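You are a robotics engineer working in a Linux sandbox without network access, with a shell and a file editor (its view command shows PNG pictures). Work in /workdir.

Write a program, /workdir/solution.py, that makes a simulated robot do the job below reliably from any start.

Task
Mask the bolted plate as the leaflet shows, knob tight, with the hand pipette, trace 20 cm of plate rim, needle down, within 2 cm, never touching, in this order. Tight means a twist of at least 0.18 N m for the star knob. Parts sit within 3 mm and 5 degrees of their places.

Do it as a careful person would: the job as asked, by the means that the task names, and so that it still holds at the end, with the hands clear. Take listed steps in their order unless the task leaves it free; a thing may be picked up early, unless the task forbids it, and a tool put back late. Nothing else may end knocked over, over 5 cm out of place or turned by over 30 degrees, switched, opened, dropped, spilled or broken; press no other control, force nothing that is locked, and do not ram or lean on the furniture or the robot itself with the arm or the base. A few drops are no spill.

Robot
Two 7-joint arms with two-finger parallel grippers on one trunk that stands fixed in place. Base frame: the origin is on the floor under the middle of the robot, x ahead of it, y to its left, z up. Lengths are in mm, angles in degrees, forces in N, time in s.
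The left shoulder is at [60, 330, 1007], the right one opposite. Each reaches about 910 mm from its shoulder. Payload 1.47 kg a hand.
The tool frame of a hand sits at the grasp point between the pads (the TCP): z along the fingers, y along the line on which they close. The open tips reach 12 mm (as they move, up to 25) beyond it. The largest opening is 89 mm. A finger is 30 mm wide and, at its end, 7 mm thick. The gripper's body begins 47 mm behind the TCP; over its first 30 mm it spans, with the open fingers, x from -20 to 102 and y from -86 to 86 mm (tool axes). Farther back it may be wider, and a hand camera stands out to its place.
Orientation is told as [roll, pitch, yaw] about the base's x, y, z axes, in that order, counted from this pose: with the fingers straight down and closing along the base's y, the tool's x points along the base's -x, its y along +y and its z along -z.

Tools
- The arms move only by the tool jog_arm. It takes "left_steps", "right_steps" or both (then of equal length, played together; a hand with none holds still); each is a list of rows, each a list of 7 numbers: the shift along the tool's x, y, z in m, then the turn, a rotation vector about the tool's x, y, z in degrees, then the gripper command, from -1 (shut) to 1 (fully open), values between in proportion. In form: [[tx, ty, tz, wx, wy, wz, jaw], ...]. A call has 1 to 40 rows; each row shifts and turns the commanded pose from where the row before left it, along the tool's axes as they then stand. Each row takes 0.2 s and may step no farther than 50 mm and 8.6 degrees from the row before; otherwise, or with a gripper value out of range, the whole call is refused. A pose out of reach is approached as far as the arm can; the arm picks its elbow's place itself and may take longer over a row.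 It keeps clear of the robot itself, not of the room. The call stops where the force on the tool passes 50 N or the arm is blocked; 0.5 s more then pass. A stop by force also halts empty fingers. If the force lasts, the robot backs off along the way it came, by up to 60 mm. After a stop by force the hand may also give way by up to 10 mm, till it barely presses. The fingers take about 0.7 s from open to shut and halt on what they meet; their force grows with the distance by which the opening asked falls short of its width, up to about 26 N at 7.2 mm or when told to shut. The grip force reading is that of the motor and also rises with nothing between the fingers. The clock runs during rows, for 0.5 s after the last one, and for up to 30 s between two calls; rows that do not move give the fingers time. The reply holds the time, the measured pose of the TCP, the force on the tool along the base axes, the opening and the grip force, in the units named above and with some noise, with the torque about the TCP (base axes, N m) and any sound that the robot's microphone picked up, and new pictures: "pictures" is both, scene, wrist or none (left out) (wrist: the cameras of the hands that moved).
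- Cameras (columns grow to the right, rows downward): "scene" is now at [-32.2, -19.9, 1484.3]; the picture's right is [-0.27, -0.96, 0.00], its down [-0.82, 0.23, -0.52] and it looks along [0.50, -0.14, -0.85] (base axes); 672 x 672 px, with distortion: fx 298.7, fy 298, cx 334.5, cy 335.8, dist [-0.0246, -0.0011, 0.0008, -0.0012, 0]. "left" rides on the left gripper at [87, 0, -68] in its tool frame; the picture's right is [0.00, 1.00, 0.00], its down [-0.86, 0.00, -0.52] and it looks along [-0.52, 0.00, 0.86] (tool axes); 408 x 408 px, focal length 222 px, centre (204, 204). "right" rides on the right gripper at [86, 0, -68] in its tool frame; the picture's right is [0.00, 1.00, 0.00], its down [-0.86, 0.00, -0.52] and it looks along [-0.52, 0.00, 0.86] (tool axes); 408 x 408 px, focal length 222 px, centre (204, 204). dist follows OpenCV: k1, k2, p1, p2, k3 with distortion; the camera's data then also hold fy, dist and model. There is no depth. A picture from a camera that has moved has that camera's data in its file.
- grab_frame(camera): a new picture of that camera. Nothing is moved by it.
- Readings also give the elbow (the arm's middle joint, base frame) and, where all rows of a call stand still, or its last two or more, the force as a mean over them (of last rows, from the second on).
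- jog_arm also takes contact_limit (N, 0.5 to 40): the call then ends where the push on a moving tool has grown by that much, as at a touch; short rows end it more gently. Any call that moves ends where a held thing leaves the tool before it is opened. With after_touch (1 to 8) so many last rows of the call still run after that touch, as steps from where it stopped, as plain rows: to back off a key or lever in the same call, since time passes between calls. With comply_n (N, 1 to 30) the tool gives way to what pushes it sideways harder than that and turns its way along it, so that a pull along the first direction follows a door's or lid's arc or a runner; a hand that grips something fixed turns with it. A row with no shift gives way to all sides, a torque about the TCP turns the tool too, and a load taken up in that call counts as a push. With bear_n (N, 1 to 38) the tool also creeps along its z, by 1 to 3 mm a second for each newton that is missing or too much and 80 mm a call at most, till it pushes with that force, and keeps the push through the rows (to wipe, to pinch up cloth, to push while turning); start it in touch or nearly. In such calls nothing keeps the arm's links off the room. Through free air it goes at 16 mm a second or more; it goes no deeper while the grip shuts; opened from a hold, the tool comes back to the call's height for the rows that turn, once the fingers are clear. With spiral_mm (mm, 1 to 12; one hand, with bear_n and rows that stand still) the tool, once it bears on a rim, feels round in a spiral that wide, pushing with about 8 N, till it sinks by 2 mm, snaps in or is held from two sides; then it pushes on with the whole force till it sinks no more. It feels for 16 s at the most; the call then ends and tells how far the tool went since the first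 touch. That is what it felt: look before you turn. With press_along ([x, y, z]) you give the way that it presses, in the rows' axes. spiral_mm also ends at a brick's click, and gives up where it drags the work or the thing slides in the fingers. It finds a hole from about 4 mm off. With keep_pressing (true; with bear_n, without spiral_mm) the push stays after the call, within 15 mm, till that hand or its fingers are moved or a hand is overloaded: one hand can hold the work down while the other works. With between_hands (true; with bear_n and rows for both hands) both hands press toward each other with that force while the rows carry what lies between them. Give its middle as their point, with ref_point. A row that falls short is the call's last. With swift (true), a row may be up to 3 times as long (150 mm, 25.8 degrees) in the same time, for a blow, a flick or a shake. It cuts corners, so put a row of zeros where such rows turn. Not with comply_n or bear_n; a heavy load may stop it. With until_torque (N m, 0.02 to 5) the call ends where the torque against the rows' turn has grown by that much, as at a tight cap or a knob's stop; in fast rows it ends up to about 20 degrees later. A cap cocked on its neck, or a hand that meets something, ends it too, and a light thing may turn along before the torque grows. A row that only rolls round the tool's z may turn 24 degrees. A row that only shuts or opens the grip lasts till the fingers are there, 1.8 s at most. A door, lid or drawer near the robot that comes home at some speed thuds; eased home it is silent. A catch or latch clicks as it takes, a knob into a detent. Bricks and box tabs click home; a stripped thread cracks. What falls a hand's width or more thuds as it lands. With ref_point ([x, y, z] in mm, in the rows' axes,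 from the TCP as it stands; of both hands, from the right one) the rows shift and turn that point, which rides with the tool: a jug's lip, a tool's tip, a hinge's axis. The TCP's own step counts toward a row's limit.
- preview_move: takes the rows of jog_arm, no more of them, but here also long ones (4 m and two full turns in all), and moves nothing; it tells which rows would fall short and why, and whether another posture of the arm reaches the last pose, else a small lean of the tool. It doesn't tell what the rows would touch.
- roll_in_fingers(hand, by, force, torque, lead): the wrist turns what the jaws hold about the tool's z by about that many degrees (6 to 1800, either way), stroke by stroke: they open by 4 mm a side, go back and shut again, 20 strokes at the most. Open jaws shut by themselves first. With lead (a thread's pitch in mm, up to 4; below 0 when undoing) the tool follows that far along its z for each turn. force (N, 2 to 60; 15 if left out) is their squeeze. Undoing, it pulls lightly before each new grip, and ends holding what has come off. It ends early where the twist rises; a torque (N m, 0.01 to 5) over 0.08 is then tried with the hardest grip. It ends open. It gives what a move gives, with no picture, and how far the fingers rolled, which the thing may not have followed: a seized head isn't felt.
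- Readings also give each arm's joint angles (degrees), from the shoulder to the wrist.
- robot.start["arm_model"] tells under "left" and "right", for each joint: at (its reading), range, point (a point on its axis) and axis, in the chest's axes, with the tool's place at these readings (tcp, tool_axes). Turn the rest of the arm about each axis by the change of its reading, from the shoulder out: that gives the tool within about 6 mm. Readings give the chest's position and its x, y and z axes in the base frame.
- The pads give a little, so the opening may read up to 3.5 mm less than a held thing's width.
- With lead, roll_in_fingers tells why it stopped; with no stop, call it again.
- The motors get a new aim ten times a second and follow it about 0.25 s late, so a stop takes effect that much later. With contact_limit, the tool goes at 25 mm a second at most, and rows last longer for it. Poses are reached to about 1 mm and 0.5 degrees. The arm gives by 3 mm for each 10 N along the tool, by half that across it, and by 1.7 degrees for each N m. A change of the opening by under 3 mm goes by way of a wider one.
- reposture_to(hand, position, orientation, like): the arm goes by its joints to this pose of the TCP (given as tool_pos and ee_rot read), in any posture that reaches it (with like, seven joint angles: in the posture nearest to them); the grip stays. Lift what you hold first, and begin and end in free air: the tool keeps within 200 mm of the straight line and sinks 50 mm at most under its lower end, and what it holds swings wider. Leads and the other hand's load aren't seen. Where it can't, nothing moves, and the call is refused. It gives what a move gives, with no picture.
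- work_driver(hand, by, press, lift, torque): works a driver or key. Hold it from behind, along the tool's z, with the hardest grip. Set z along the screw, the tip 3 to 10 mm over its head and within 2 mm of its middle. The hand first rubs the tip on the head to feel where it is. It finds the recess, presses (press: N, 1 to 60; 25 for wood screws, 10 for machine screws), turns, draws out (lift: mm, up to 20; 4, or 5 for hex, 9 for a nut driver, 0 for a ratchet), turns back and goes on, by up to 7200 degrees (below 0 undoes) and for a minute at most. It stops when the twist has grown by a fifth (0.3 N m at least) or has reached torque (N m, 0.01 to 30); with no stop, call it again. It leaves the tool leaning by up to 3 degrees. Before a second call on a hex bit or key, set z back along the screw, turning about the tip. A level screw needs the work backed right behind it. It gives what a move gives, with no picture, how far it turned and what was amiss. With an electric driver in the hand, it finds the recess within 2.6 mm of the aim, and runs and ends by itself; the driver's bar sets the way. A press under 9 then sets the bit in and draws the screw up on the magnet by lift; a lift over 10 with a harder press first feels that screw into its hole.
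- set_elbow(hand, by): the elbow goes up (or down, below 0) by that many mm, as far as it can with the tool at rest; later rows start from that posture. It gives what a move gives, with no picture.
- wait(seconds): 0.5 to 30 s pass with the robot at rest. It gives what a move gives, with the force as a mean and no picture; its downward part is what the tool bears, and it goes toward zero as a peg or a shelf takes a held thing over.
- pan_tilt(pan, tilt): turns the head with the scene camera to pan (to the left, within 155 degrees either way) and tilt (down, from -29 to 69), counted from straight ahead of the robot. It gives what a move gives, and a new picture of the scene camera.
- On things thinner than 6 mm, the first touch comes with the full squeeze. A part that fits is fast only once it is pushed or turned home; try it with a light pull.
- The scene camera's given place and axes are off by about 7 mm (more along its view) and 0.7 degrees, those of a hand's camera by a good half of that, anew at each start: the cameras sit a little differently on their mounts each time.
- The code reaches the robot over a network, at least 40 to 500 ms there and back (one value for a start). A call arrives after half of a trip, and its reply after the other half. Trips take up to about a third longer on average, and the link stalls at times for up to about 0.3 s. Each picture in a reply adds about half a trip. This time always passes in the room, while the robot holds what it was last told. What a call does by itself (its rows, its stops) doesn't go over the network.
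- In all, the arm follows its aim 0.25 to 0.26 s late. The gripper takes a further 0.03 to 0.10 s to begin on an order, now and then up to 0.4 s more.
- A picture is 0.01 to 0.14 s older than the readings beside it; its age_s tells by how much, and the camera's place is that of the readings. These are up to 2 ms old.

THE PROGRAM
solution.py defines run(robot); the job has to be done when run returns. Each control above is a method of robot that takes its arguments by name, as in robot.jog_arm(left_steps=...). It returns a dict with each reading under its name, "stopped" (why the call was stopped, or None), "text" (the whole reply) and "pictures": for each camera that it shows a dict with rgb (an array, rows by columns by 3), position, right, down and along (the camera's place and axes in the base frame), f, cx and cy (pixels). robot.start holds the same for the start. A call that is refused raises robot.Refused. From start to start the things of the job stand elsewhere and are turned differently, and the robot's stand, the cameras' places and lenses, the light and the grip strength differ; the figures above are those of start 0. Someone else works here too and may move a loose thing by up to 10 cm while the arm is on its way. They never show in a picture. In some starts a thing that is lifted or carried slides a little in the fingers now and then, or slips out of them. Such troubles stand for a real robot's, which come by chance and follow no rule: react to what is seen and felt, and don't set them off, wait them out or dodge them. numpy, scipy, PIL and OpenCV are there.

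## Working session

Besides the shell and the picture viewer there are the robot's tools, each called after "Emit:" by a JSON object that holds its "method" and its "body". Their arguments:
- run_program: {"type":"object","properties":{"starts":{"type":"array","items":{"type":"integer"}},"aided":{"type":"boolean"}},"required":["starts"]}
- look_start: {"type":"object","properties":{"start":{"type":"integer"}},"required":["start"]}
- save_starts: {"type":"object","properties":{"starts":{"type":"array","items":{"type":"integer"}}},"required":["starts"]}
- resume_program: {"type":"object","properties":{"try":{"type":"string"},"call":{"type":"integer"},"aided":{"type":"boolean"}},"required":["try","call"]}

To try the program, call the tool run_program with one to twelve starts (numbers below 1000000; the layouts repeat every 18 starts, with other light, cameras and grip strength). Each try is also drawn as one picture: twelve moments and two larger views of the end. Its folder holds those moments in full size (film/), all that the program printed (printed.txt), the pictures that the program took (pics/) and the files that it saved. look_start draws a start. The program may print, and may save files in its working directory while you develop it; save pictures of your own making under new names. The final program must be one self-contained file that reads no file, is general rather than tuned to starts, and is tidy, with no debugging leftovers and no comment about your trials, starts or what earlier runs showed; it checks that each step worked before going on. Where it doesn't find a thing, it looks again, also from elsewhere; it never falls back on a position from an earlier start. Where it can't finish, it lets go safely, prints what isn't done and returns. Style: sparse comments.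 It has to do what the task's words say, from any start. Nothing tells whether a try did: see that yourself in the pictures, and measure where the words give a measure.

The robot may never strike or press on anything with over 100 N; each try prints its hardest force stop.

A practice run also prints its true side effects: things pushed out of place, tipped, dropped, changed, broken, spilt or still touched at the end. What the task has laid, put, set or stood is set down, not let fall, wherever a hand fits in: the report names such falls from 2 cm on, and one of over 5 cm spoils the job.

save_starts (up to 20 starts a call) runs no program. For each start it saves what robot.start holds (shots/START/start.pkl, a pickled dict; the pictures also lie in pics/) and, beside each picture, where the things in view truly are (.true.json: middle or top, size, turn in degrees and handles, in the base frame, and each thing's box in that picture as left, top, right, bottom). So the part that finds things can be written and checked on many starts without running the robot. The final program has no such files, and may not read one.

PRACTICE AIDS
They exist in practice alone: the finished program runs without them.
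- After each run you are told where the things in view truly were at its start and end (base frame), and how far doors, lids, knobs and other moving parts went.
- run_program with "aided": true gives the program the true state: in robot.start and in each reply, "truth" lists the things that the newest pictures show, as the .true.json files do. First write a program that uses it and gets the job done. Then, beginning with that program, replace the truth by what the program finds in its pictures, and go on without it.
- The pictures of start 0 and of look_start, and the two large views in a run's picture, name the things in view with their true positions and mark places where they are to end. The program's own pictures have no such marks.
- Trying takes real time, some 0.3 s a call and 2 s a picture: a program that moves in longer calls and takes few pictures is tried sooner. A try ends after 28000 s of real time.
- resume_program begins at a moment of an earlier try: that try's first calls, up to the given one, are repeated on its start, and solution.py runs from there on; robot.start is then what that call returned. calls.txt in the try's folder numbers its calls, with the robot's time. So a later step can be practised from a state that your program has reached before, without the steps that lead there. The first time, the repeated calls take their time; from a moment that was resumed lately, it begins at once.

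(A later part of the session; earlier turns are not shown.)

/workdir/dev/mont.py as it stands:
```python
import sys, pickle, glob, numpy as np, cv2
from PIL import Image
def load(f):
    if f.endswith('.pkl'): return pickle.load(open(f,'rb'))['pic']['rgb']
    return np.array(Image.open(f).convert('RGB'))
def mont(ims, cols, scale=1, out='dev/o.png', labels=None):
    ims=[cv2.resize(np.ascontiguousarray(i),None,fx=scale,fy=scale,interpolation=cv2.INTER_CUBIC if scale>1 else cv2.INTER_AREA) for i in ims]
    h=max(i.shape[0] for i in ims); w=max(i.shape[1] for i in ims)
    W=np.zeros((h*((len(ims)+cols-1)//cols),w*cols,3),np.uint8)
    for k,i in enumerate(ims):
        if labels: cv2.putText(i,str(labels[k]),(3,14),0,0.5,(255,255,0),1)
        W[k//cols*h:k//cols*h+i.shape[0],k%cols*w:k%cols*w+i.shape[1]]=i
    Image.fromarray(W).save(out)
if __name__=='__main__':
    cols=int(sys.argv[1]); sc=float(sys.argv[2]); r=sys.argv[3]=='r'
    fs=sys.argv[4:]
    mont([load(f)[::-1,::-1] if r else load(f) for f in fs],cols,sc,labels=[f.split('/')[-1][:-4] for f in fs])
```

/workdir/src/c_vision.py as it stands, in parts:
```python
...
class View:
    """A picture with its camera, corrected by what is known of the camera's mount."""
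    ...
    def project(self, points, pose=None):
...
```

View /workdir/start0/pics/000_scene.png

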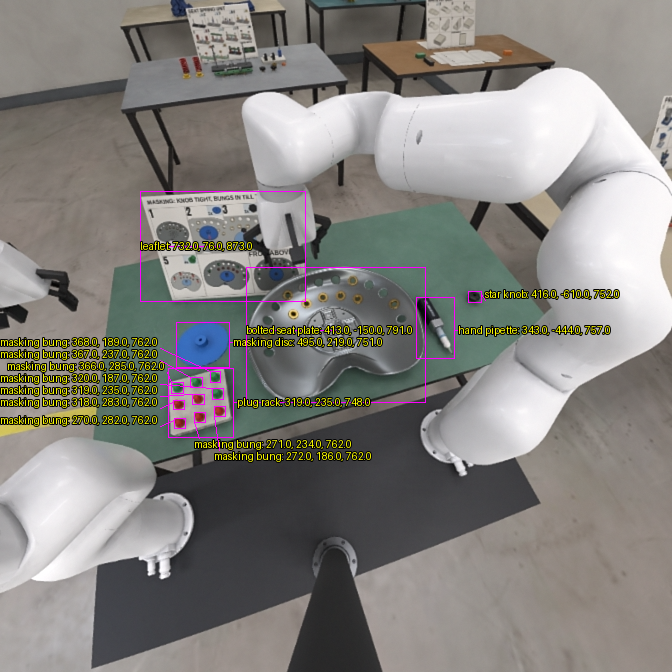

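```bash
cd /workdir && python3 - <<'E'
import pickle,json,numpy as np
d=pickle.load(open('shots/0/start.pkl','rb'))
for k,v in d.items():
    if k=='pictures': 
        for c,p in v.items(): print(c,{a:b for a,b in p.items() if a!='rgb'})
    elif k!='text': print(k,v)
import glob
print(glob.glob('shots/0/**',recursive=True))
t=json.load(open(glob.glob('shots/0/**/*scene.true.json',recursive=True)[0]))
for x in (t if isinstance(t,list) else t['things']): print(x)
E
cat dev/ba1.py dev/ba2.py; ls runs/00*/
```

```text
stopped None
time_s 0.0
left_tool_pos [471.6, 425.3, 1021.5]
left_ee_rot [0.0, 0.0, 0.0]
left_force [-0.2, -0.1, 0.6]
left_torque [0.02, 0.02, 0.04]
left_finger_gap 89.0
left_grasp_force 0.0
left_joint angles [-38.1, -11.7, 22.9, 119.4, 4.8, 71.5, 162.9]
left_elbow [61.5, 304.8, 1305.4]
right_tool_pos [457.1, -72.2, 1034.0]
right_ee_rot [0.0, 0.0, 0.0]
right_force [-0.2, 0.3, -0.3]
right_torque [0.06, 0.03, -0.03]
right_finger_gap 88.9
right_grasp_force 0.1
right_joint angles [28.9, -1.1, 4.1, 107.1, 0.1, 74.0, -147.0]
right_elbow [97.5, -304.1, 1302.6]
chest position [0.1, 0.1, 1007.2]
chest axes [[1.0, -0.0002, 0.0], [0.0002, 1.0, 0.0], [0.0, 0.0, 1.0]]
head pan, tilt [-15.9, 58.5]
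scene {'position': array([ -32.2,  -19.9, 1484.3]), 'right': array([-0.2746, -0.9616,  0.    ]), 'down': array([-0.82  ,  0.2342, -0.5222]), 'along': array([ 0.5022, -0.1434, -0.8528]), 'f': 298.7, 'cx': 334.5, 'cy': 335.8, 'fy': 298.0, 'dist': array([-0.0246, -0.0011,  0.0008, -0.0012,  0.    ]), 'model': 'radial', 'age_s': 0.033}
right {'position': array([ 370.2,  -71.8, 1101.7]), 'right': array([4.0e-04, 1.0e+00, 1.3e-03]), 'down': array([ 0.856, -0.001,  0.517]), 'along': array([ 0.517 ,  0.0009, -0.856 ]), 'f': 222.1, 'cx': 204.0, 'cy': 204.0, 'age_s': 0.036}
left {'position': array([ 384.2,  425.3, 1088.7]), 'right': array([3.0e-04, 1.0e+00, 1.1e-03]), 'down': array([ 8.561e-01, -8.000e-04,  5.167e-01]), 'along': array([ 5.167e-01,  8.000e-04, -8.561e-01]), 'f': 222.1, 'cx': 204.0, 'cy': 204.0, 'age_s': 0.021}
arm_model {'left': {'at': [-38.06, -11.72, 22.89, 119.38, 4.78, 71.5, 162.86], 'range': [[-175.0, 175.0], [-116.0, 118.0], [-175.0, 175.0], [-3.0, 181.0], [-175.0, 175.0], [-95.0, 178.0], [-175.0, 175.0]], 'point': [[60.0, 330.0, 0.0], [60.0, 330.0, 0.0], [13.2, 293.3, 286.9], [63.0, 306.4, 296.7], [398.7, 403.1, 261.3], [398.7, 403.1, 261.3], [471.4, 425.5, 164.3]], 'axis': [[0.0, 0.0, -1.0], [-0.6165, 0.7873, 0.0], [0.1599, 0.1252, -0.9792], [-0.2682, 0.9601, 0.079], [-0.9063, -0.2793, 0.3173], [-0.2945, 0.9557, 0.0], [0.0, 0.0, 1.0]], 'slides': [False, False, False, False, False, False, False], 'tcp': [471.4, 425.5, 14.5], 'tool_axes': [[-1.0, 0.0002, 0.0], [0.0002, 1.0, 0.0], [0.0, 0.0, -1.0]]}, 'right': {'at': [28.86, -1.08, 4.11, 107.13, 0.08, 73.95, -147.05], 'range': [[-175.0, 175.0], [-116.0, 118.0], [-175.0, 175.0], [-3.0, 181.0], [-175.0, 175.0], [-95.0, 178.0], [-175.0, 175.0]], 'point': [[60.0, -330.0, 0.0], [60.0, -330.0, 0.0], [55.1, -332.7, 292.9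], [99.2, -304.1, 293.9], [393.3, -113.4, 273.7], [393.3, -113.4, 273.7], [457.1, -72.1, 176.8]], 'axis': [[0.0, 0.0, 1.0], [-0.4827, 0.8758, 0.0], [-0.0166, -0.0091, 0.9998], [-0.5441, 0.839, -0.0014], [0.8065, 0.5226, -0.2764], [-0.5438, 0.8392, -0.0001], [0.0001, 0.0, -1.0]], 'slides': [False, False, False, False, False, False, False], 'tcp': [457.1, -72.1, 27.0], 'tool_axes': [[-1.0, 0.0002, -0.0001], [0.0002, 1.0, 0.0], [0.0001, 0.0, -1.0]]}}
['shots/0/', 'shots/0/start.pkl', 'shots/0/pics', 'shots/0/pics/000_scene.png', 'shots/0/pics/000_left.json', 'shots/0/pics/000_left.png', 'shots/0/pics/000_scene.json', 'shots/0/pics/000_scene.true.json', 'shots/0/pics/000_right.true.json', 'shots/0/pics/000_right.png', 'shots/0/pics/000_left.true.json', 'shots/0/pics/000_right.json']
{'name': 'masking disc', 'centre': [495.0, 219.0, 751.0], 'size': [148.0, 148.0, 22.0], 'yaw': -85.0, 'tilt': 0, 'foot_top_z': [740.0, 762.0], 'box': [176, 322, 229, 367]}
{'name': 'star knob', 'centre': [416.0, -610.0, 752.0], 'size': [33.0, 39.0, 23.0], 'yaw': -111.0, 'tilt': 0, 'foot_top_z': [740.0, 763.0], 'box': [468, 291, 481, 302]}
{'name': 'masking bung', 'centre': [270.0, 282.0, 762.0], 'size': [23.0, 23.0, 32.0], 'yaw': -89.0, 'tilt': 0, 'foot_top_z': [746.0, 779.0], 'box': [174, 418, 185, 428]}
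{'name': 'masking bung', 'centre': [271.0, 234.0, 762.0], 'size': [23.0, 23.0, 32.0], 'yaw': -89.0, 'tilt': 0, 'foot_top_z': [746.0, 778.0], 'box': [194, 412, 205, 422]}
{'name': 'masking bung', 'centre': [272.0, 186.0, 762.0], 'size': [23.0, 23.0, 32.0], 'yaw': -89.0, 'tilt': 0, 'foot_top_z': [746.0, 779.0], 'box': [214, 406, 225, 416]}
{'name': 'masking bung', 'centre': [318.0, 283.0, 762.0], 'size': [23.0, 23.0, 32.0], 'yaw': -89.0, 'tilt': 0, 'foot_top_z': [746.0, 779.0], 'box': [173, 400, 184, 409]}
{'name': 'masking bung', 'centre': [319.0, 235.0, 762.0], 'size': [23.0, 23.0, 32.0], 'yaw': -89.0, 'tilt': 0, 'foot_top_z': [746.0, 778.0], 'box': [192, 394, 204, 404]}
{'name': 'masking bung', 'centre': [320.0, 187.0, 762.0], 'size': [26.0, 26.0, 32.0], 'yaw': -89.0, 'tilt': 0, 'foot_top_z': [746.0, 779.0], 'box': [212, 388, 223, 399]}
{'name': 'masking bung', 'centre': [366.0, 285.0, 762.0], 'size': [26.0, 26.0, 32.0], 'yaw': -89.0, 'tilt': 0, 'foot_top_z': [746.0, 779.0], 'box': [171, 382, 183, 393]}
{'name': 'masking bung', 'centre': [367.0, 237.0, 762.0], 'size': [26.0, 26.0, 32.0], 'yaw': -89.0, 'tilt': 0, 'foot_top_z': [746.0, 778.0], 'box': [190, 377, 202, 387]}
{'name': 'masking bung', 'centre': [368.0, 189.0, 762.0], 'size': [26.0, 26.0, 32.0], 'yaw': -89.0, 'tilt': 0, 'foot_top_z': [746.0, 779.0], 'box': [210, 371, 220, 382]}
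{'name': 'hand pipette', 'centre': [343.0, -444.0, 757.0], 'size': [34.0, 34.0, 205.0], 'yaw': -90.0, 'tilt': 90, 'foot_top_z': [740.0, 774.0], 'box': [416, 297, 454, 358]}
{'name': 'bolted seat plate', 'centre': [413.0, -150.0, 791.0], 'size': [477.0, 353.0, 103.0], 'yaw': -90.0, 'tilt': 0, 'foot_top_z': [740.0, 843.0], 'box': [246, 267, 425, 402]}
{'name': 'plug rack', 'centre': [319.0, 235.0, 748.0], 'size': [144.0, 144.0, 16.0], 'yaw': -89.0, 'tilt': 0, 'foot_top_z': [740.0, 756.0], 'box': [168, 368, 233, 437]}
{'name': 'leaflet', 'centre': [732.0, 76.0, 873.0], 'size': [420.0, 193.0, 265.0], 'yaw': -102.0, 'tilt': 0, 'foot_top_z': [740.0, 1005.0], 'box': [140, 191, 305, 301]}
import sys; sys.path.insert(0,'dev')
from base import *
import glob
from scipy.optimize import least_squares
from scipy import ndimage as ndi
from mont import mont
V=[pickle.load(open(f,'rb')) for f in sorted(glob.glob('runs/003_start0/v_p*.pkl'))]
def camRt(p): return np.column_stack([p['right'],p['down'],p['along']]), np.array(p['position'])
def rings(p):
    im=p['rgb'].astype(float)
    y=(im[...,0]+im[...,1])/2-im[...,2]
    hsv=cv2.cvtColor(p['rgb'],cv2.COLOR_RGB2HSV)
    m=((hsv[...,0]>10)&(hsv[...,0]<32)&(hsv[...,1]>100)&(hsv[...,2]>50)).astype(np.uint8)
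    cs,_=cv2.findContours(m,cv2.RETR_EXTERNAL,cv2.CHAIN_APPROX_NONE)
    out=[]
    for c in cs:
        if cv2.contourArea(c)<100: continue
        (cx,cy),(a,b),an=cv2.fitEllipse(c)
        if abs(cv2.contourArea(c)/(np.pi*a*b/4)-1)>.05 or min(a,b)/max(a,b)<.4: continue
        t=np.linspace(0,2*np.pi,40,endpoint=False); an=np.radians(an)
        E=np.array([[np.cos(an),-np.sin(an)],[np.sin(an),np.cos(an)]])
        P=(E@np.array([a/2*np.cos(t),b/2*np.sin(t)])).T+[cx,cy]; N=(E@np.array([b*np.cos(t),a*np.sin(t)])).T; N/=np.linalg.norm(N,axis=1)[:,None]
        s=np.arange(-2,4,.1); Q=P[:,None]+N[:,None]*s[None,:,None]
        pr=ndi.map_coordinates(y,[Q[...,1],Q[...,0]],order=1)
        hi=pr[:,:15].max(1); lo=pr[:,-10:].mean(1)
        f=np.clip((pr-lo[:,None])/(hi-lo)[:,None],0,1); f[np.arange(len(s))[None]<pr[:,:15].argmax(1)[:,None]]=1
        e=P+N*(s[0]+f.sum(1)*.1)[:,None]
        if not np.isfinite(e).all() or e.min()<3 or e.max()>404: continue
        out.append((np.array([cx,cy]),e))
    return out
def proj(X,Rc,t,f=222.1,c=203.5):
    q=(X-t)@Rc; return q[...,:2]/q[...,2:]*f+c
D=[rings(v['pic']) for v in V]
# initial from view 1
def ray(p,uv):
    Rc,t=camRt(p); return t,Rc@np.r_[(uv-203.5)/222.1,1]
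init=[]
for c,e in D[0]:
    t,d=ray(V[0]['pic'],c); init.append(t+d*(775-t[2])/d[2])
init=np.array(init); print(init.round(1))
obs=[]
for i,(v,d) in enumerate(zip(V,D)):
    Rc,t=camRt(v['pic']); u=proj(init,Rc,t)
    for c,e in d:
        k=np.linalg.norm(u-c,axis=1).argmin()
        if np.linalg.norm(u[k]-c)<35: obs.append((i,k,c,e))
print(len(obs))
n=len(init)
def cam(i,x):
    Rc,t=camRt(V[i]['pic']); return Rc@Rot.from_rotvec(x[3:6]/100).as_matrix(), t+Rc@x[:3]
def res(x,full=False):
    r=[]; C=[cam(i,x) for i in range(len(V))]
    for i,k,c,e in obs:
        Rc,t=C[i]; g=x[9+6*k:15+6*k]; nn=np.array([g[3],g[4],1]); nn/=np.linalg.norm(nn)
        uv=(e-203.5)/(222.1+x[6]); uv=uv*(1+x[7]/100*(uv**2).sum(1))[:,None]
        d=np.c_[uv,np.ones(len(e))]@Rc.T
        s=((g[:3]-t)@nn)/(d@nn); X=t+d*s[:,None]
        r.append((np.linalg.norm(X-g[:3],axis=1)-g[5])*222/s-x[8])
    return r if full else np.concatenate(r)
def res0(x):
    return np.concatenate([proj(x[3*k:3*k+3],*camRt(V[i]['pic']))-c for i,k,c,e in obs])
init=least_squares(res0,init.ravel(),loss='soft_l1').x.reshape(-1,3)
x0=np.r_[np.zeros(9),np.c_[init,np.zeros((n,2)),np.full(n,13.)].ravel()]
s=least_squares(res,x0,loss='soft_l1',f_scale=.3); x=s.x
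np.set_printoptions(suppress=True,linewidth=150)
print(x[:9].round(3),'rms',s.fun.std())
G=x[9:].reshape(-1,6)
for g in G: print((g[:3]-[413,-150,0]).round(2),g[3:5].round(3),'tilt',np.degrees(np.arctan(np.hypot(*g[3:5]))).round(1),'r',g[5].round(2))
r=res(x,True)
for i in range(len(V)): print(i,[round(float(np.sqrt((a**2).mean())),2) for a,o in zip(r,obs) if o[0]==i])
pickle.dump((x,G),open('dev/ba1.pkl','wb'))
exec(open('dev/ba1.py').read().split('def res(x')[0])
x1,G=pickle.load(open('dev/ba1.pkl','rb'))
np.set_printoptions(suppress=True,linewidth=150)
def geo(x):
    # x[9:12] centre x(unused),y,yaw ; x[12] thickness ; pairs
    g=x[13:].reshape(-1,6); out=[]
    for k,(j,s) in enumerate([(0,1),(0,-1),(1,0),(2,1),(2,-1),(3,1),(3,-1),(4,1),(4,-1)]):
        a=g[j]; c=np.array([a[0],a[1]*s,a[2]]); n=np.array([a[3],a[4]*s,1]); Rz=Rot.from_rotvec([0,0,x[11]/100]).as_matrix()
        out.append((Rz@c+[413,x[10],0],Rz@n/np.linalg.norm(n),a[5]))
    return out
def res(x,full=False):
    r=[]; C=[cam(i,x) for i in range(len(V))]; g=geo(x)
    for i,k,c,e in obs:
        Rc,t=C[i]; cc,nn,rad=g[k]
        d=np.c_[(e-203.5)/(222.1),np.ones(len(e))]@Rc.T
        rr=[]
        for hh in (0,x[12]):
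            c2=cc-nn*hh; s=((c2-t)@nn)/(d@nn); X=t+d*s[:,None]
            rr.append((np.linalg.norm(X-c2,axis=1)-rad)*222/s-x[8])
        r.append(np.minimum(*rr))
    return r if full else np.concatenate(r)
g0=G[[0,2,3,5,7]]-[413,-150,0,0,0,0]
x=np.r_[x1[:9],0,-150,0,1.5,g0.ravel()]
for it in range(2):
    s=least_squares(res,x,loss='cauchy',f_scale=.2); x=s.x
    r=res(x,True); obs=[o for o,a in zip(obs,r) if np.sqrt((a**2).mean())<.4]
print(x[:13].round(3),s.fun.std(),len(obs))
for g in x[13:].reshape(-1,6): print(g.round(3),np.degrees(np.arctan(np.hypot(*g[3:5]))).round(1))
pickle.dump((x,[cam(i,x) for i in range(len(V))]),open('dev/ba2.pkl','wb'))
runs/002_start0/:
calls.txt
film
film.png
pics
printed.txt
solution.py
v_00_left.pkl
v_01_left.pkl
v_02_left.pkl
v_03_left.pkl
v_04_left.pkl
v_05_left.pkl
v_06_left.pkl

runs/003_start0/:
calls.txt
film
film.png
pics
printed.txt
solution.py
v_b00.pkl
v_b01.pkl
v_b02.pkl
v_b03.pkl
v_b04.pkl
v_b05.pkl
v_b06.pkl
v_k00.pkl
v_k01.pkl
v_k02.pkl
v_k03.pkl
v_k04.pkl
v_k05.pkl
v_k06.pkl
v_p00.pkl
v_p01.pkl
v_p02.pkl
v_p03.pkl
v_p04.pkl
v_p05.pkl
v_p06.pkl
v_p07.pkl
v_p08.pkl
v_p09.pkl
v_p10.pkl
v_p11.pkl
v_p12.pkl
v_p13.pkl
v_p14.pkl
v_p15.pkl
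v_p16.pkl
v_p17.pkl

runs/004_start0/:
calls.txt
film
film.png
pics
printed.txt
solution.py

runs/005_start0/:
calls.txt
film
film.png
pics
printed.txt
solution.py
v_d0.pkl
v_d1.pkl
v_d2.pkl
v_d3.pkl
v_d4.pkl
v_d5.pkl
v_k0.pkl
v_k1.pkl
v_k2.pkl
v_k3.pkl
v_k4.pkl
v_k5.pkl
v_k60.pkl
v_k61.pkl
v_k62.pkl
v_k63.pkl

runs/006_start0/:
calls.txt
film
film.png
pics
printed.txt
solution.py
v_0a.pkl
v_0b.pkl
v_0c.pkl
v_0d.pkl
v_0e.pkl
v_0f.pkl
v_1a.pkl
v_1b.pkl
v_1c.pkl
v_1d.pkl
v_1e.pkl
v_1f.pkl
v_2a.pkl
v_2b.pkl
v_2c.pkl
v_2d.pkl
v_2e.pkl
v_2f.pkl
v_3a.pkl
v_3b.pkl
v_3c.pkl
v_3d.pkl
v_3e.pkl
v_3f.pkl
v_4a.pkl
v_4b.pkl
v_4c.pkl
v_4d.pkl
v_4e.pkl
v_4f.pkl

runs/007_start0/:
calls.txt
film
film.png
pics
printed.txt
solution.py
v_p0.pkl
v_p1.pkl
v_p2.pkl

runs/008_start0/:
calls.txt
film
film.png
pics
printed.txt
solution.py
v_h0.pkl
v_h1.pkl
v_h2.pkl
v_h3.pkl
v_h4.pkl
v_h5.pkl
```

```bash
cd /workdir && python3 dev/mont.py 4 1 n runs/005_start0/v_d{0,1,2,3}.pkl runs/005_start0/v_k{0,1,2,3}.pkl runs/006_start0/v_0{a,d,e,f}.pkl runs/007_start0/v_p{0,1,2}.pkl runs/003_start0/v_p01.pkl; cat dev/e4.py dev/e5.py dev/e6.py; cat runs/007_start0/printed.txt | cut -c1-300 | head -40
```

```text
def run(robot):
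    b = B(robot)
    b.rep('right', [400,-520,950], rot([0,0,180]), [-10,-20,0,120,0,60,0])
    h='left'
    Rr=rot([0,0,-90])
    b.rep(h,[495,219,900],Rr,[14,0,0,120,0,60,100])
    b.go(h,[495,219,830],Rr,jaw=jw(55))
    b.go(h,[495,219,770],Rr,step=15,still=2)
    b.pic(h,'d0')
    b.grip(h,-1); b.pic(h,'d1')
    b.go(h,[495,219,900],Rr,step=25); b.pic(h,'d2')
    Rs=rot([0,0,-150])
    b.go(h,[414.7,-149.4,900],Rs); b.pic(h,'d3')
    b.go(h,[414.7,-149.4,847],Rs,step=15,still=2); b.pic(h,'d4'); b.truth('disc')
    b.upd(robot.jog_arm(left_steps=[[0,0,.002,0,0,0,-1]]*30,contact_limit=4)); b.show(h,'down')
    b.truth('disc')
    b.upd(robot.jog_arm(left_steps=[[0,0,0,0,0,0,-1]]*3,bear_n=8,spiral_mm=4)); b.show(h,'spiral')
    b.truth('disc')
    b.grip(h,jw(50)); b.go(h,b.pos(h)+[0,0,100]); b.pic(h,'d5'); b.truth('disc')
    b.go(h,[400,250,950],Rr)
    h='right'; Rk=rot([0,0,180-21])
    b.go(h,[416,-610,830],Rk,jaw=jw(60)); b.pic(h,'k0')
    b.go(h,[416,-610,773],Rk,step=15,still=2)
    b.grip(h,-1); b.pic(h,'k1')
    b.go(h,[416,-610,900],Rk); b.pic(h,'k2'); b.truth('knob')
    Rk=rot([0,0,-150])
    b.go(h,[414.7,-149.4,900],Rk); 
    b.go(h,[414.7,-149.4,850],Rk,step=15,still=2); b.pic(h,'k3'); b.truth('knob')
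    b.upd(robot.jog_arm(right_steps=[[0,0,.002,0,0,0,-1]]*15,contact_limit=4)); b.show(h,'down'); b.pic(h,'k4')
    b.truth('knob')
    b.upd(robot.jog_arm(right_steps=[[0,0,0,0,0,0,-1]]*3,bear_n=8,spiral_mm=3)); b.show(h,'spiral'); b.pic(h,'k5')
    b.truth('knob')
    for i in range(4):
        b.upd(robot.roll_in_fingers(hand=h,by=720,lead=1.25,torque=0.3)); b.show(h,'roll'); b.truth('knob'); b.pic(h,f'k6{i}')
def run(robot):
    b = B(robot); h='right'; b.jaw[h]=jw(50)
    b.go(h,b.pos(h)+[0,0,100]); b.go('left',[350,500,1000])
    Rk=rot([0,0,-135])
    for k,(ri,xy,xd) in enumerate([(0,(271.7,186.2),[0,1,0]),(3,(270.8,234.2),[0,1,0]),(4,(270,282.2),[1,0,0]),(5,(319.7,187),[-.5,1,0]),(8,(367.7,188.8),[1,0,0])]):
        b.go(h,[*xy,900],Rk,jaw=jw(32))
        servo(b,h,[*xy,815],Rk); b.pic(h,f'{k}a')
        b.go(h,[*xy,785.5],Rk,step=10,still=2)
        b.grip(h,-1); b.pic(h,f'{k}b')
        b.go(h,[*xy,900],Rk,step=20); b.pic(h,f'{k}c')
        c,n=RINGS[ri]; R=frame(n,xd)
        b.go(h,c+n*120,R)
        servo(b,h,c+n*47,R); b.pic(h,f'{k}d')
        for lim in (3,8,15,25):
            b.upd(robot.jog_arm(right_steps=[[0,0,.001,0,0,0,-1]]*25,contact_limit=lim)); b.show(h,'down'); print('DEPTH',lim,(R.T@(b.pos(h)-c)).round(2), b.last.get('sound'))
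            if 'click' in b.last['text']: break
        b.pic(h,f'{k}e')
        b.grip(h,jw(30)); b.go(h,c+n*70,R); b.pic(h,f'{k}f'); b.go(h,c+n*130,R); b.go(h,[400,0,930],Rk)
    b.go(h,[400,-400,950],Rk)
    b.truth('bung')
def run(robot):
    b = B(robot); h='right'; b.jaw[h]=jw(30)
    Rk=rot([0,0,-135])
    J=lambda rows,**k: b.upd(robot.jog_arm(right_steps=rows,**k))
    for k,(ri,xd) in enumerate([(0,[0,1,0]),(4,[1,0,0]),(8,[1,0,0])]):
        c,n=RINGS[ri]; c=c+[.5,-.5,0]; R=frame(n,xd)
        b.go(h,c+n*120,R)
        servo(b,h,c+n*60,R); b.go(h,c+n*30,R,step=8,still=2)
        b.grip(h,-1); brief(b,h,'grip',R,c)
        for i in range(7):
            J([[0,0,-.001,0,0,0,-1]]+[[0,0,0,0,0,0,-1]]*3); brief(b,h,'pull',R,c)
        J([[0,0,.001,0,0,0,-1]]*15,contact_limit=10); brief(b,h,'push',R,c)
        J([[0,0,0,0,0,0,-1]]*3); brief(b,h,'rest',R,c)
        J([[0,0,-.0005,0,0,0,-1]]*10,contact_limit=3); brief(b,h,'tug',R,c)
        b.grip(h,jw(30)); brief(b,h,'open',R,c); b.go(h,c+n*130,R)
    b.go(h,[390,-444,950],rot([0,0,180]))
    # pipette: camera away from the needle
    R=rot([0,0,180]); 
    b.go(h,[395,-444,830],R,jaw=jw(56)); b.pic(h,'p0')
    b.go(h,[395,-444,772],R,step=10,still=2); b.grip(h,-1); b.pic(h,'p1')
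    b.go(h,[395,-444,800],R,step=10); b.go(h,[395,-480,950],R); b.pic(h,'p2'); b.truth('pip')
right go [ 478.8 -150.   893.4] [ 23.4   0.  -90. ] -> [477.4, -148.9, 893.3] [23.8, -0.1, -90.1] F [-0.4, 0.2, 0.5] gap 29.7 q [17.7, -7.5, 7.1, 146.1, -25.4, 21.5, -42.9] t 407.9
right go [ 502.7 -150.   838.4] [ 23.4   0.  -90. ] -> [502.3, -149.3, 838.3] [23.2, -0.2, -90.0] F [0.0, -0.8, -0.1] gap 29.7 q [15.1, 5.0, 5.9, 142.1, -38.7, 14.2, -32.9] t 409.4
right go [ 502.7 -150.   838.4] [ 23.4   0.  -90. ] -> [503.5, -149.3, 839.8] [23.3, -0.2, -90.0] F [0.8, 0.1, -0.3] gap 29.7 q [15.0, 4.8, 6.0, 142.0, -38.2, 14.3, -33.4] t 410.8
right go [ 502.7 -150.   838.4] [ 23.4   0.  -90. ] -> [502.9, -151.4, 838.2] [23.4, 0.3, -90.1] F [0.8, 0.0, -0.2] gap 29.7 q [14.8, 4.8, 5.8, 142.6, -38.4, 13.3, -33.4] t 412.1
right go [ 502.7 -150.   838.4] [ 23.4   0.  -90. ] -> [501.9, -149.8, 838.6] [23.8, -0.3, -90.0] F [0.6, -0.2, 0.6] gap 29.7 q [15.4, 4.8, 5.5, 142.3, -40.7, 13.8, -31.1] t 413.5
right go [ 514.6 -150.   810.8] [ 23.4   0.  -90. ] -> [514.9, -149.5, 809.7] [23.3, 0.2, -90.0] F [0.4, 0.4, 0.6] gap 29.7 q [16.2, 11.5, 2.7, 139.2, -47.5, 10.3, -25.8] t 415.7
right grip -1 gap 13.5 gf 26.2 [1.7, 0.4, 1.2]
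>> grip t 417.0 rel [  0.5   0.1 -28.8] F [ 0.4  2.  -0.4] mean [0.7, -0.27, 0.21] T [0.01, 0.11, -0.01] gap 13.5 heard None 
>> pull t 418.8 rel [  0.5   0.1 -28.9] F [1.2 2.1 1.2] mean [2.51, 0.34, -0.99] T [0.0, 0.12, 0.02] gap 13.5 heard None 
>> pull t 420.5 rel [  0.5   0.1 -28.9] F [1.8 3.5 4.5] mean [4.56, 1.36, -2.63] T [-0.02, 0.14, 0.01] gap 13.5 heard None 
>> pull t 422.2 rel [  0.2  -0.1 -32.2] F [-0.3 -0.4  0.6] mean [0.12, 0.16, -0.04] T [0.04, -0.03, 0.0] gap 13.5 heard pop 
>> pull t 423.9 rel [ -0.1   0.1 -33. ] F [ 0.2 -0.2 -0.4] mean [0.04, 0.21, -0.34] T [0.01, 0.02, -0.01] gap 13.5 heard None 
>> pull t 425.6 rel [  0.1  -0.2 -34. ] F [ 0.3 -0.2 -0.3] mean [-0.19, 0.17, -0.19] T [-0.01, -0.02, 0.01] gap 13.5 heard None 
>> pull t 427.4 rel [  0.2  -0.  -34.9] F [-1.   0.1  0.8] mean [0.09, -0.02, 0.09] T [0.03, -0.02, -0.03] gap 13.5 heard None 
>> pull t 429.1 rel [  0.3   0.3 -36.1] F [ 0.2 -0.1  0.2] mean [0.12, -0.15, 0.27] T [0.0, -0.02, -0.02] gap 13.5 heard None 
>> push t 432.6 rel [  0.2   0.2 -29.3] F [ 0.2  1.9 -2. ] mean None T [0.0, 0.16, -0.04] gap 13.5 heard snap stopped in row 13 (right hand): the force on the tool change
>> rest t 434.2 rel [  0.2   0.2 -29.3] F [-0.5  1.7 -1.4] mean [1.37, -0.19, 1.4] T [0.03, 0.11, -0.01] gap 13.5 heard None 
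>> tug t 435.9 rel [  0.2   0.2 -29.3] F [-0.5  1.6 -0.7] mean None T [0.01, 0.16, 0.03] gap 13.5 heard None stopped in row 4 (right hand): the force on the tool changed
right grip -0.3258426966292135 gap 29.6 gf 0.0 [-0.1, -0.1, -0.7]
>> open t 437.2 rel [  0.2  -0.1 -29.2] F [-0.1 -0.4  0.6] mean [0.46, 0.15, 0.32] T [-0.01, 0.0, 0.01] gap 29.6 heard None 
right go [ 474.8 -150.   902.6] [ 23.4   0.  -90. ] -> [473.7, -149.9, 903.4] [23.3, 0.1, -89.9] F [0.6, 0.0, -0.2] gap 29.6 q [15.7, -9.7, 9.5, 146.3, -20.7, 23.3, -47.0] t 438.8
right go [ 458.7 -222.3  896.4] [  13.2   15.4 -176.4] -> [460.6, -222.3, 895.4] [13.2, 15.4, -176.5] F [-0.3, -0.1, -0.3] gap 29.6 q [1.6, -11.4, 19.6, 145.0, -22.5, 37.2, 36.4] t 442.0
right go [ 475.1 -235.   840.1] [  13.2   15.4 -176.4] -> [475.5, -235.3, 839.7] [13.3, 15.4, -176.3] F [1.0, -0.1, 0.4] gap 29.6 q [-2.4, -1.2, 19.4, 145.2, -35.2, 28.6, 45.2] t 443.5
right go [ 475.1 -235.   840.1] [  13.2   15.4 -176.4] -> [475.5, -235.1, 839.9] [13.3, 15.4, -176.3] F [0.3, 1.2, 0.3] gap 29.6 q [-2.4, -1.2, 19.4, 145.2, -35.2, 28.6, 45.2] t 444.9
right go [ 475.1 -235.   840.1] [  13.2   15.4 -176.4] -> [474.3, -234.7, 841.1] [13.3, 15.4, -176.2] F [0.1, -0.3, -0.8] gap 29.6 q [-2.3, -1.6, 19.5, 145.4, -34.9, 28.7, 45.0] t 446.2
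right go [ 475.1 -235.   840.1] [  13.2   15.4 -176.4] -> [475.0, -235.2, 839.8] [13.0, 16.0, -176.8] F [0.4, -0.2, 0.6] gap 29.6 q [-2.5, -1.4, 19.3, 145.6, -35.8, 27.9, 46.4] t 447.5
right go [ 483.3 -241.3  812. ] [  13.2   15.4 -176.4] -> [482.5, -241.6, 812.7] [13.3, 15.4, -176.3] F [0.2, 0.1, 0.0] gap 29.6 q [-3.2, 4.4, 17.9, 144.1, -43.7, 25.4, 51.4] t 449.7
right grip -1 gap 13.6 gf 25.8 [-0.7, 2.6, -0.7]
>> grip t 451.2 rel [ -0.5  -0.5 -30.8] F [-0.7 -2.7 -0.1] mean [0.31, 1.22, 0.41] T [0.01, -0.01, -0.01] gap 13.6 heard None 
>> pull t 452.9 rel [ -0.5  -0.5 -30.8] F [ 0.6 -1.9  0.4] mean [1.07, 2.56, -0.14] T [-0.08, -0.01, -0.01] gap 13.6 heard None 
>> pull t 454.6 rel [ -0.5  -0.6 -30.8] F [ 2.  -3.8  1.4] mean [2.24, 2.68, -2.02] T [-0.07, -0.03, 0.0] gap 13.6 heard None 
>> pull t 456.3 rel [ -0.    0.2 -33.2] F [ 0.2 -0.5 -0.2] mean [-0.25, 1.05, -0.82] T [0.03, 0.01, -0.03] gap 13.6 heard pop 
>> pull t 458.0 rel [ -0.3   0.2 -33.8] F [-0.9 -1.6  0.5] mean [-0.35, 0.81, -0.31] T [0.04, 0.04, -0.01] gap 13.6 heard None 
>> pull t 459.8 rel [ -0.1   0.1 -34.9] F [-0.7 -1.6  0.5] mean [-0.42, 0.81, -1.22] T [0.05, 0.0, 0.0] gap 13.6 heard None 
>> pull t 461.5 rel [ -0.1   0.4 -36.2] F [ 0.6 -0.8  0.9] mean [-0.13, 0.71, -0.49] T [0.02, 0.03, 0.0] gap 13.6 heard None 
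>> pull t 463.2 rel [ -0.1   0.4 -37.2] F [ 1.8 -0.8 -0.3] mean [-0.14, 0.04, -0.22] T [0.01, -0.01, -0.01] gap 13.6 heard None 
>> push t 466.5 rel [ -0.6  -0.3 -31. ] F [ 0.2 -0.2  0.2] mean None T [-0.06, 0.0, 0.01] gap 13.6 heard snap stopped in row 11 (right hand): the force on the tool change
>> rest t 468.0 rel [ -0.5  -0.3 -31. ] F [-2.8  0.2 -1.5] mean [-2.05, 0.05, 0.37] T [-0.05, 0.06, -0.03] gap 13.6 heard None 
>> tug t 469.5 rel [ -0.5  -0.4 -31. ] F [-1.1 -0.1  0.3] mean None T [-0.09, 0.04, 0.04] gap 13.6 heard None stopped in row 3 (right hand): the force on the tool changed
right grip -0.3258426966292135 gap 29.5 gf 0.1 [0.8, 0.9, -0.1]
```

View /workdir/dev/o.png

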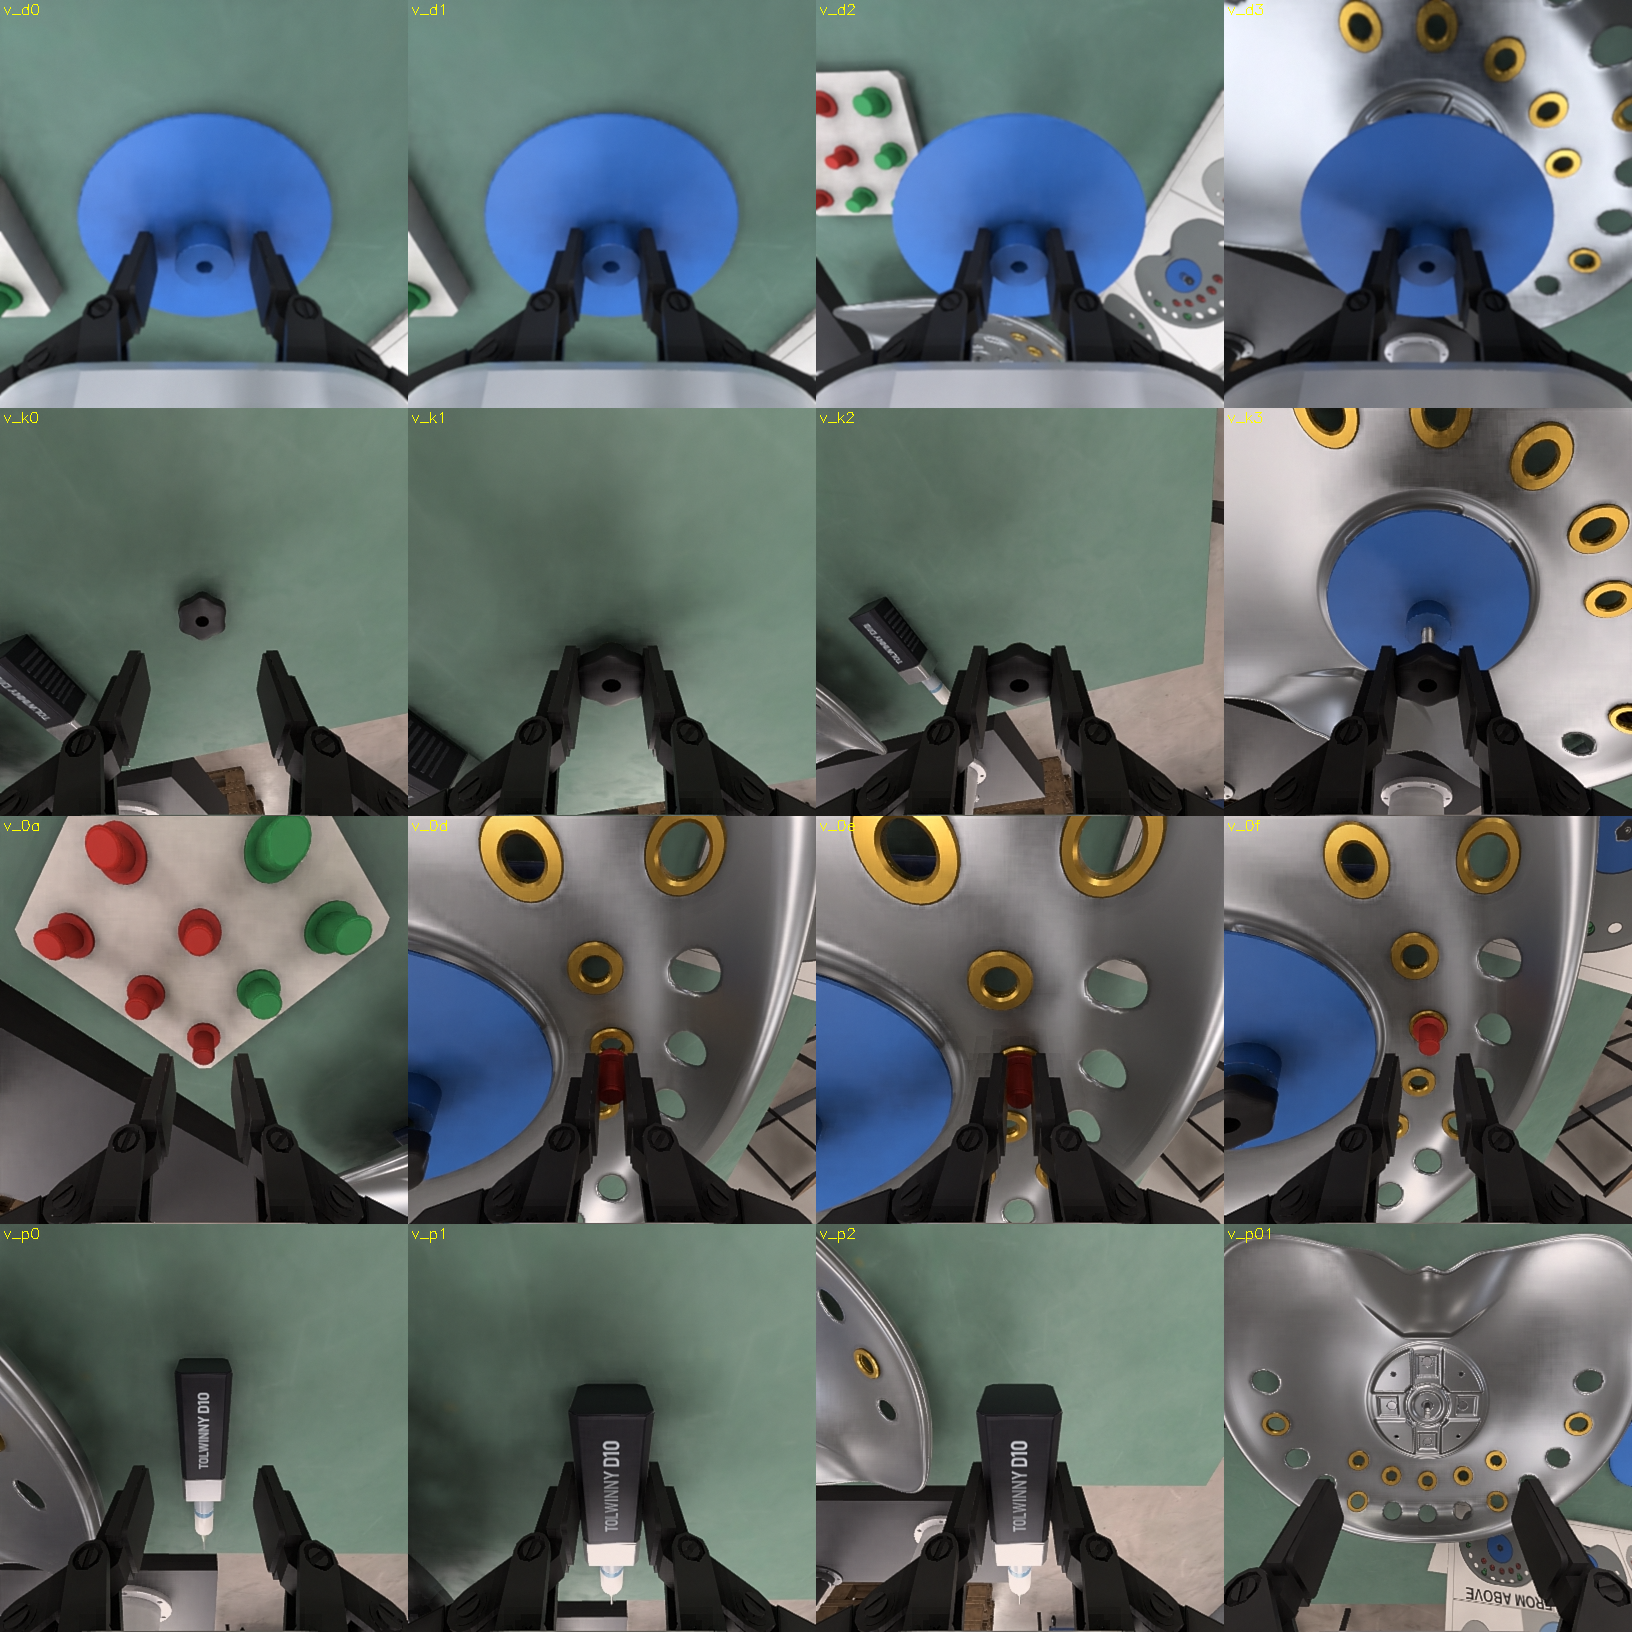

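```bash
cd /workdir && cat > dev/rect0.py <<'E'
import sys, pickle, glob; sys.path.insert(0,'dev')
exec(open('src/a_geometry.py').read()); exec(open('src/c_vision.py').read())
from mont import mont
ims=[]
for s in range(18):
    d=pickle.load(open(f'shots/{s}/start.pkl','rb')); v=View(d['pictures']['scene'])
    y,x=np.meshgrid(np.arange(500,-850,-3.),np.arange(950,100,-3.))
    u=v.project(np.stack([x,y,x*0+755],-1)).astype(np.float32)
    ims.append(cv2.remap(v.rgb,u[...,0],u[...,1],cv2.INTER_LINEAR).astype(np.uint8))
mont(ims,4,labels=range(18))
E
python3 dev/rect0.py
```

```text
(no output)
```

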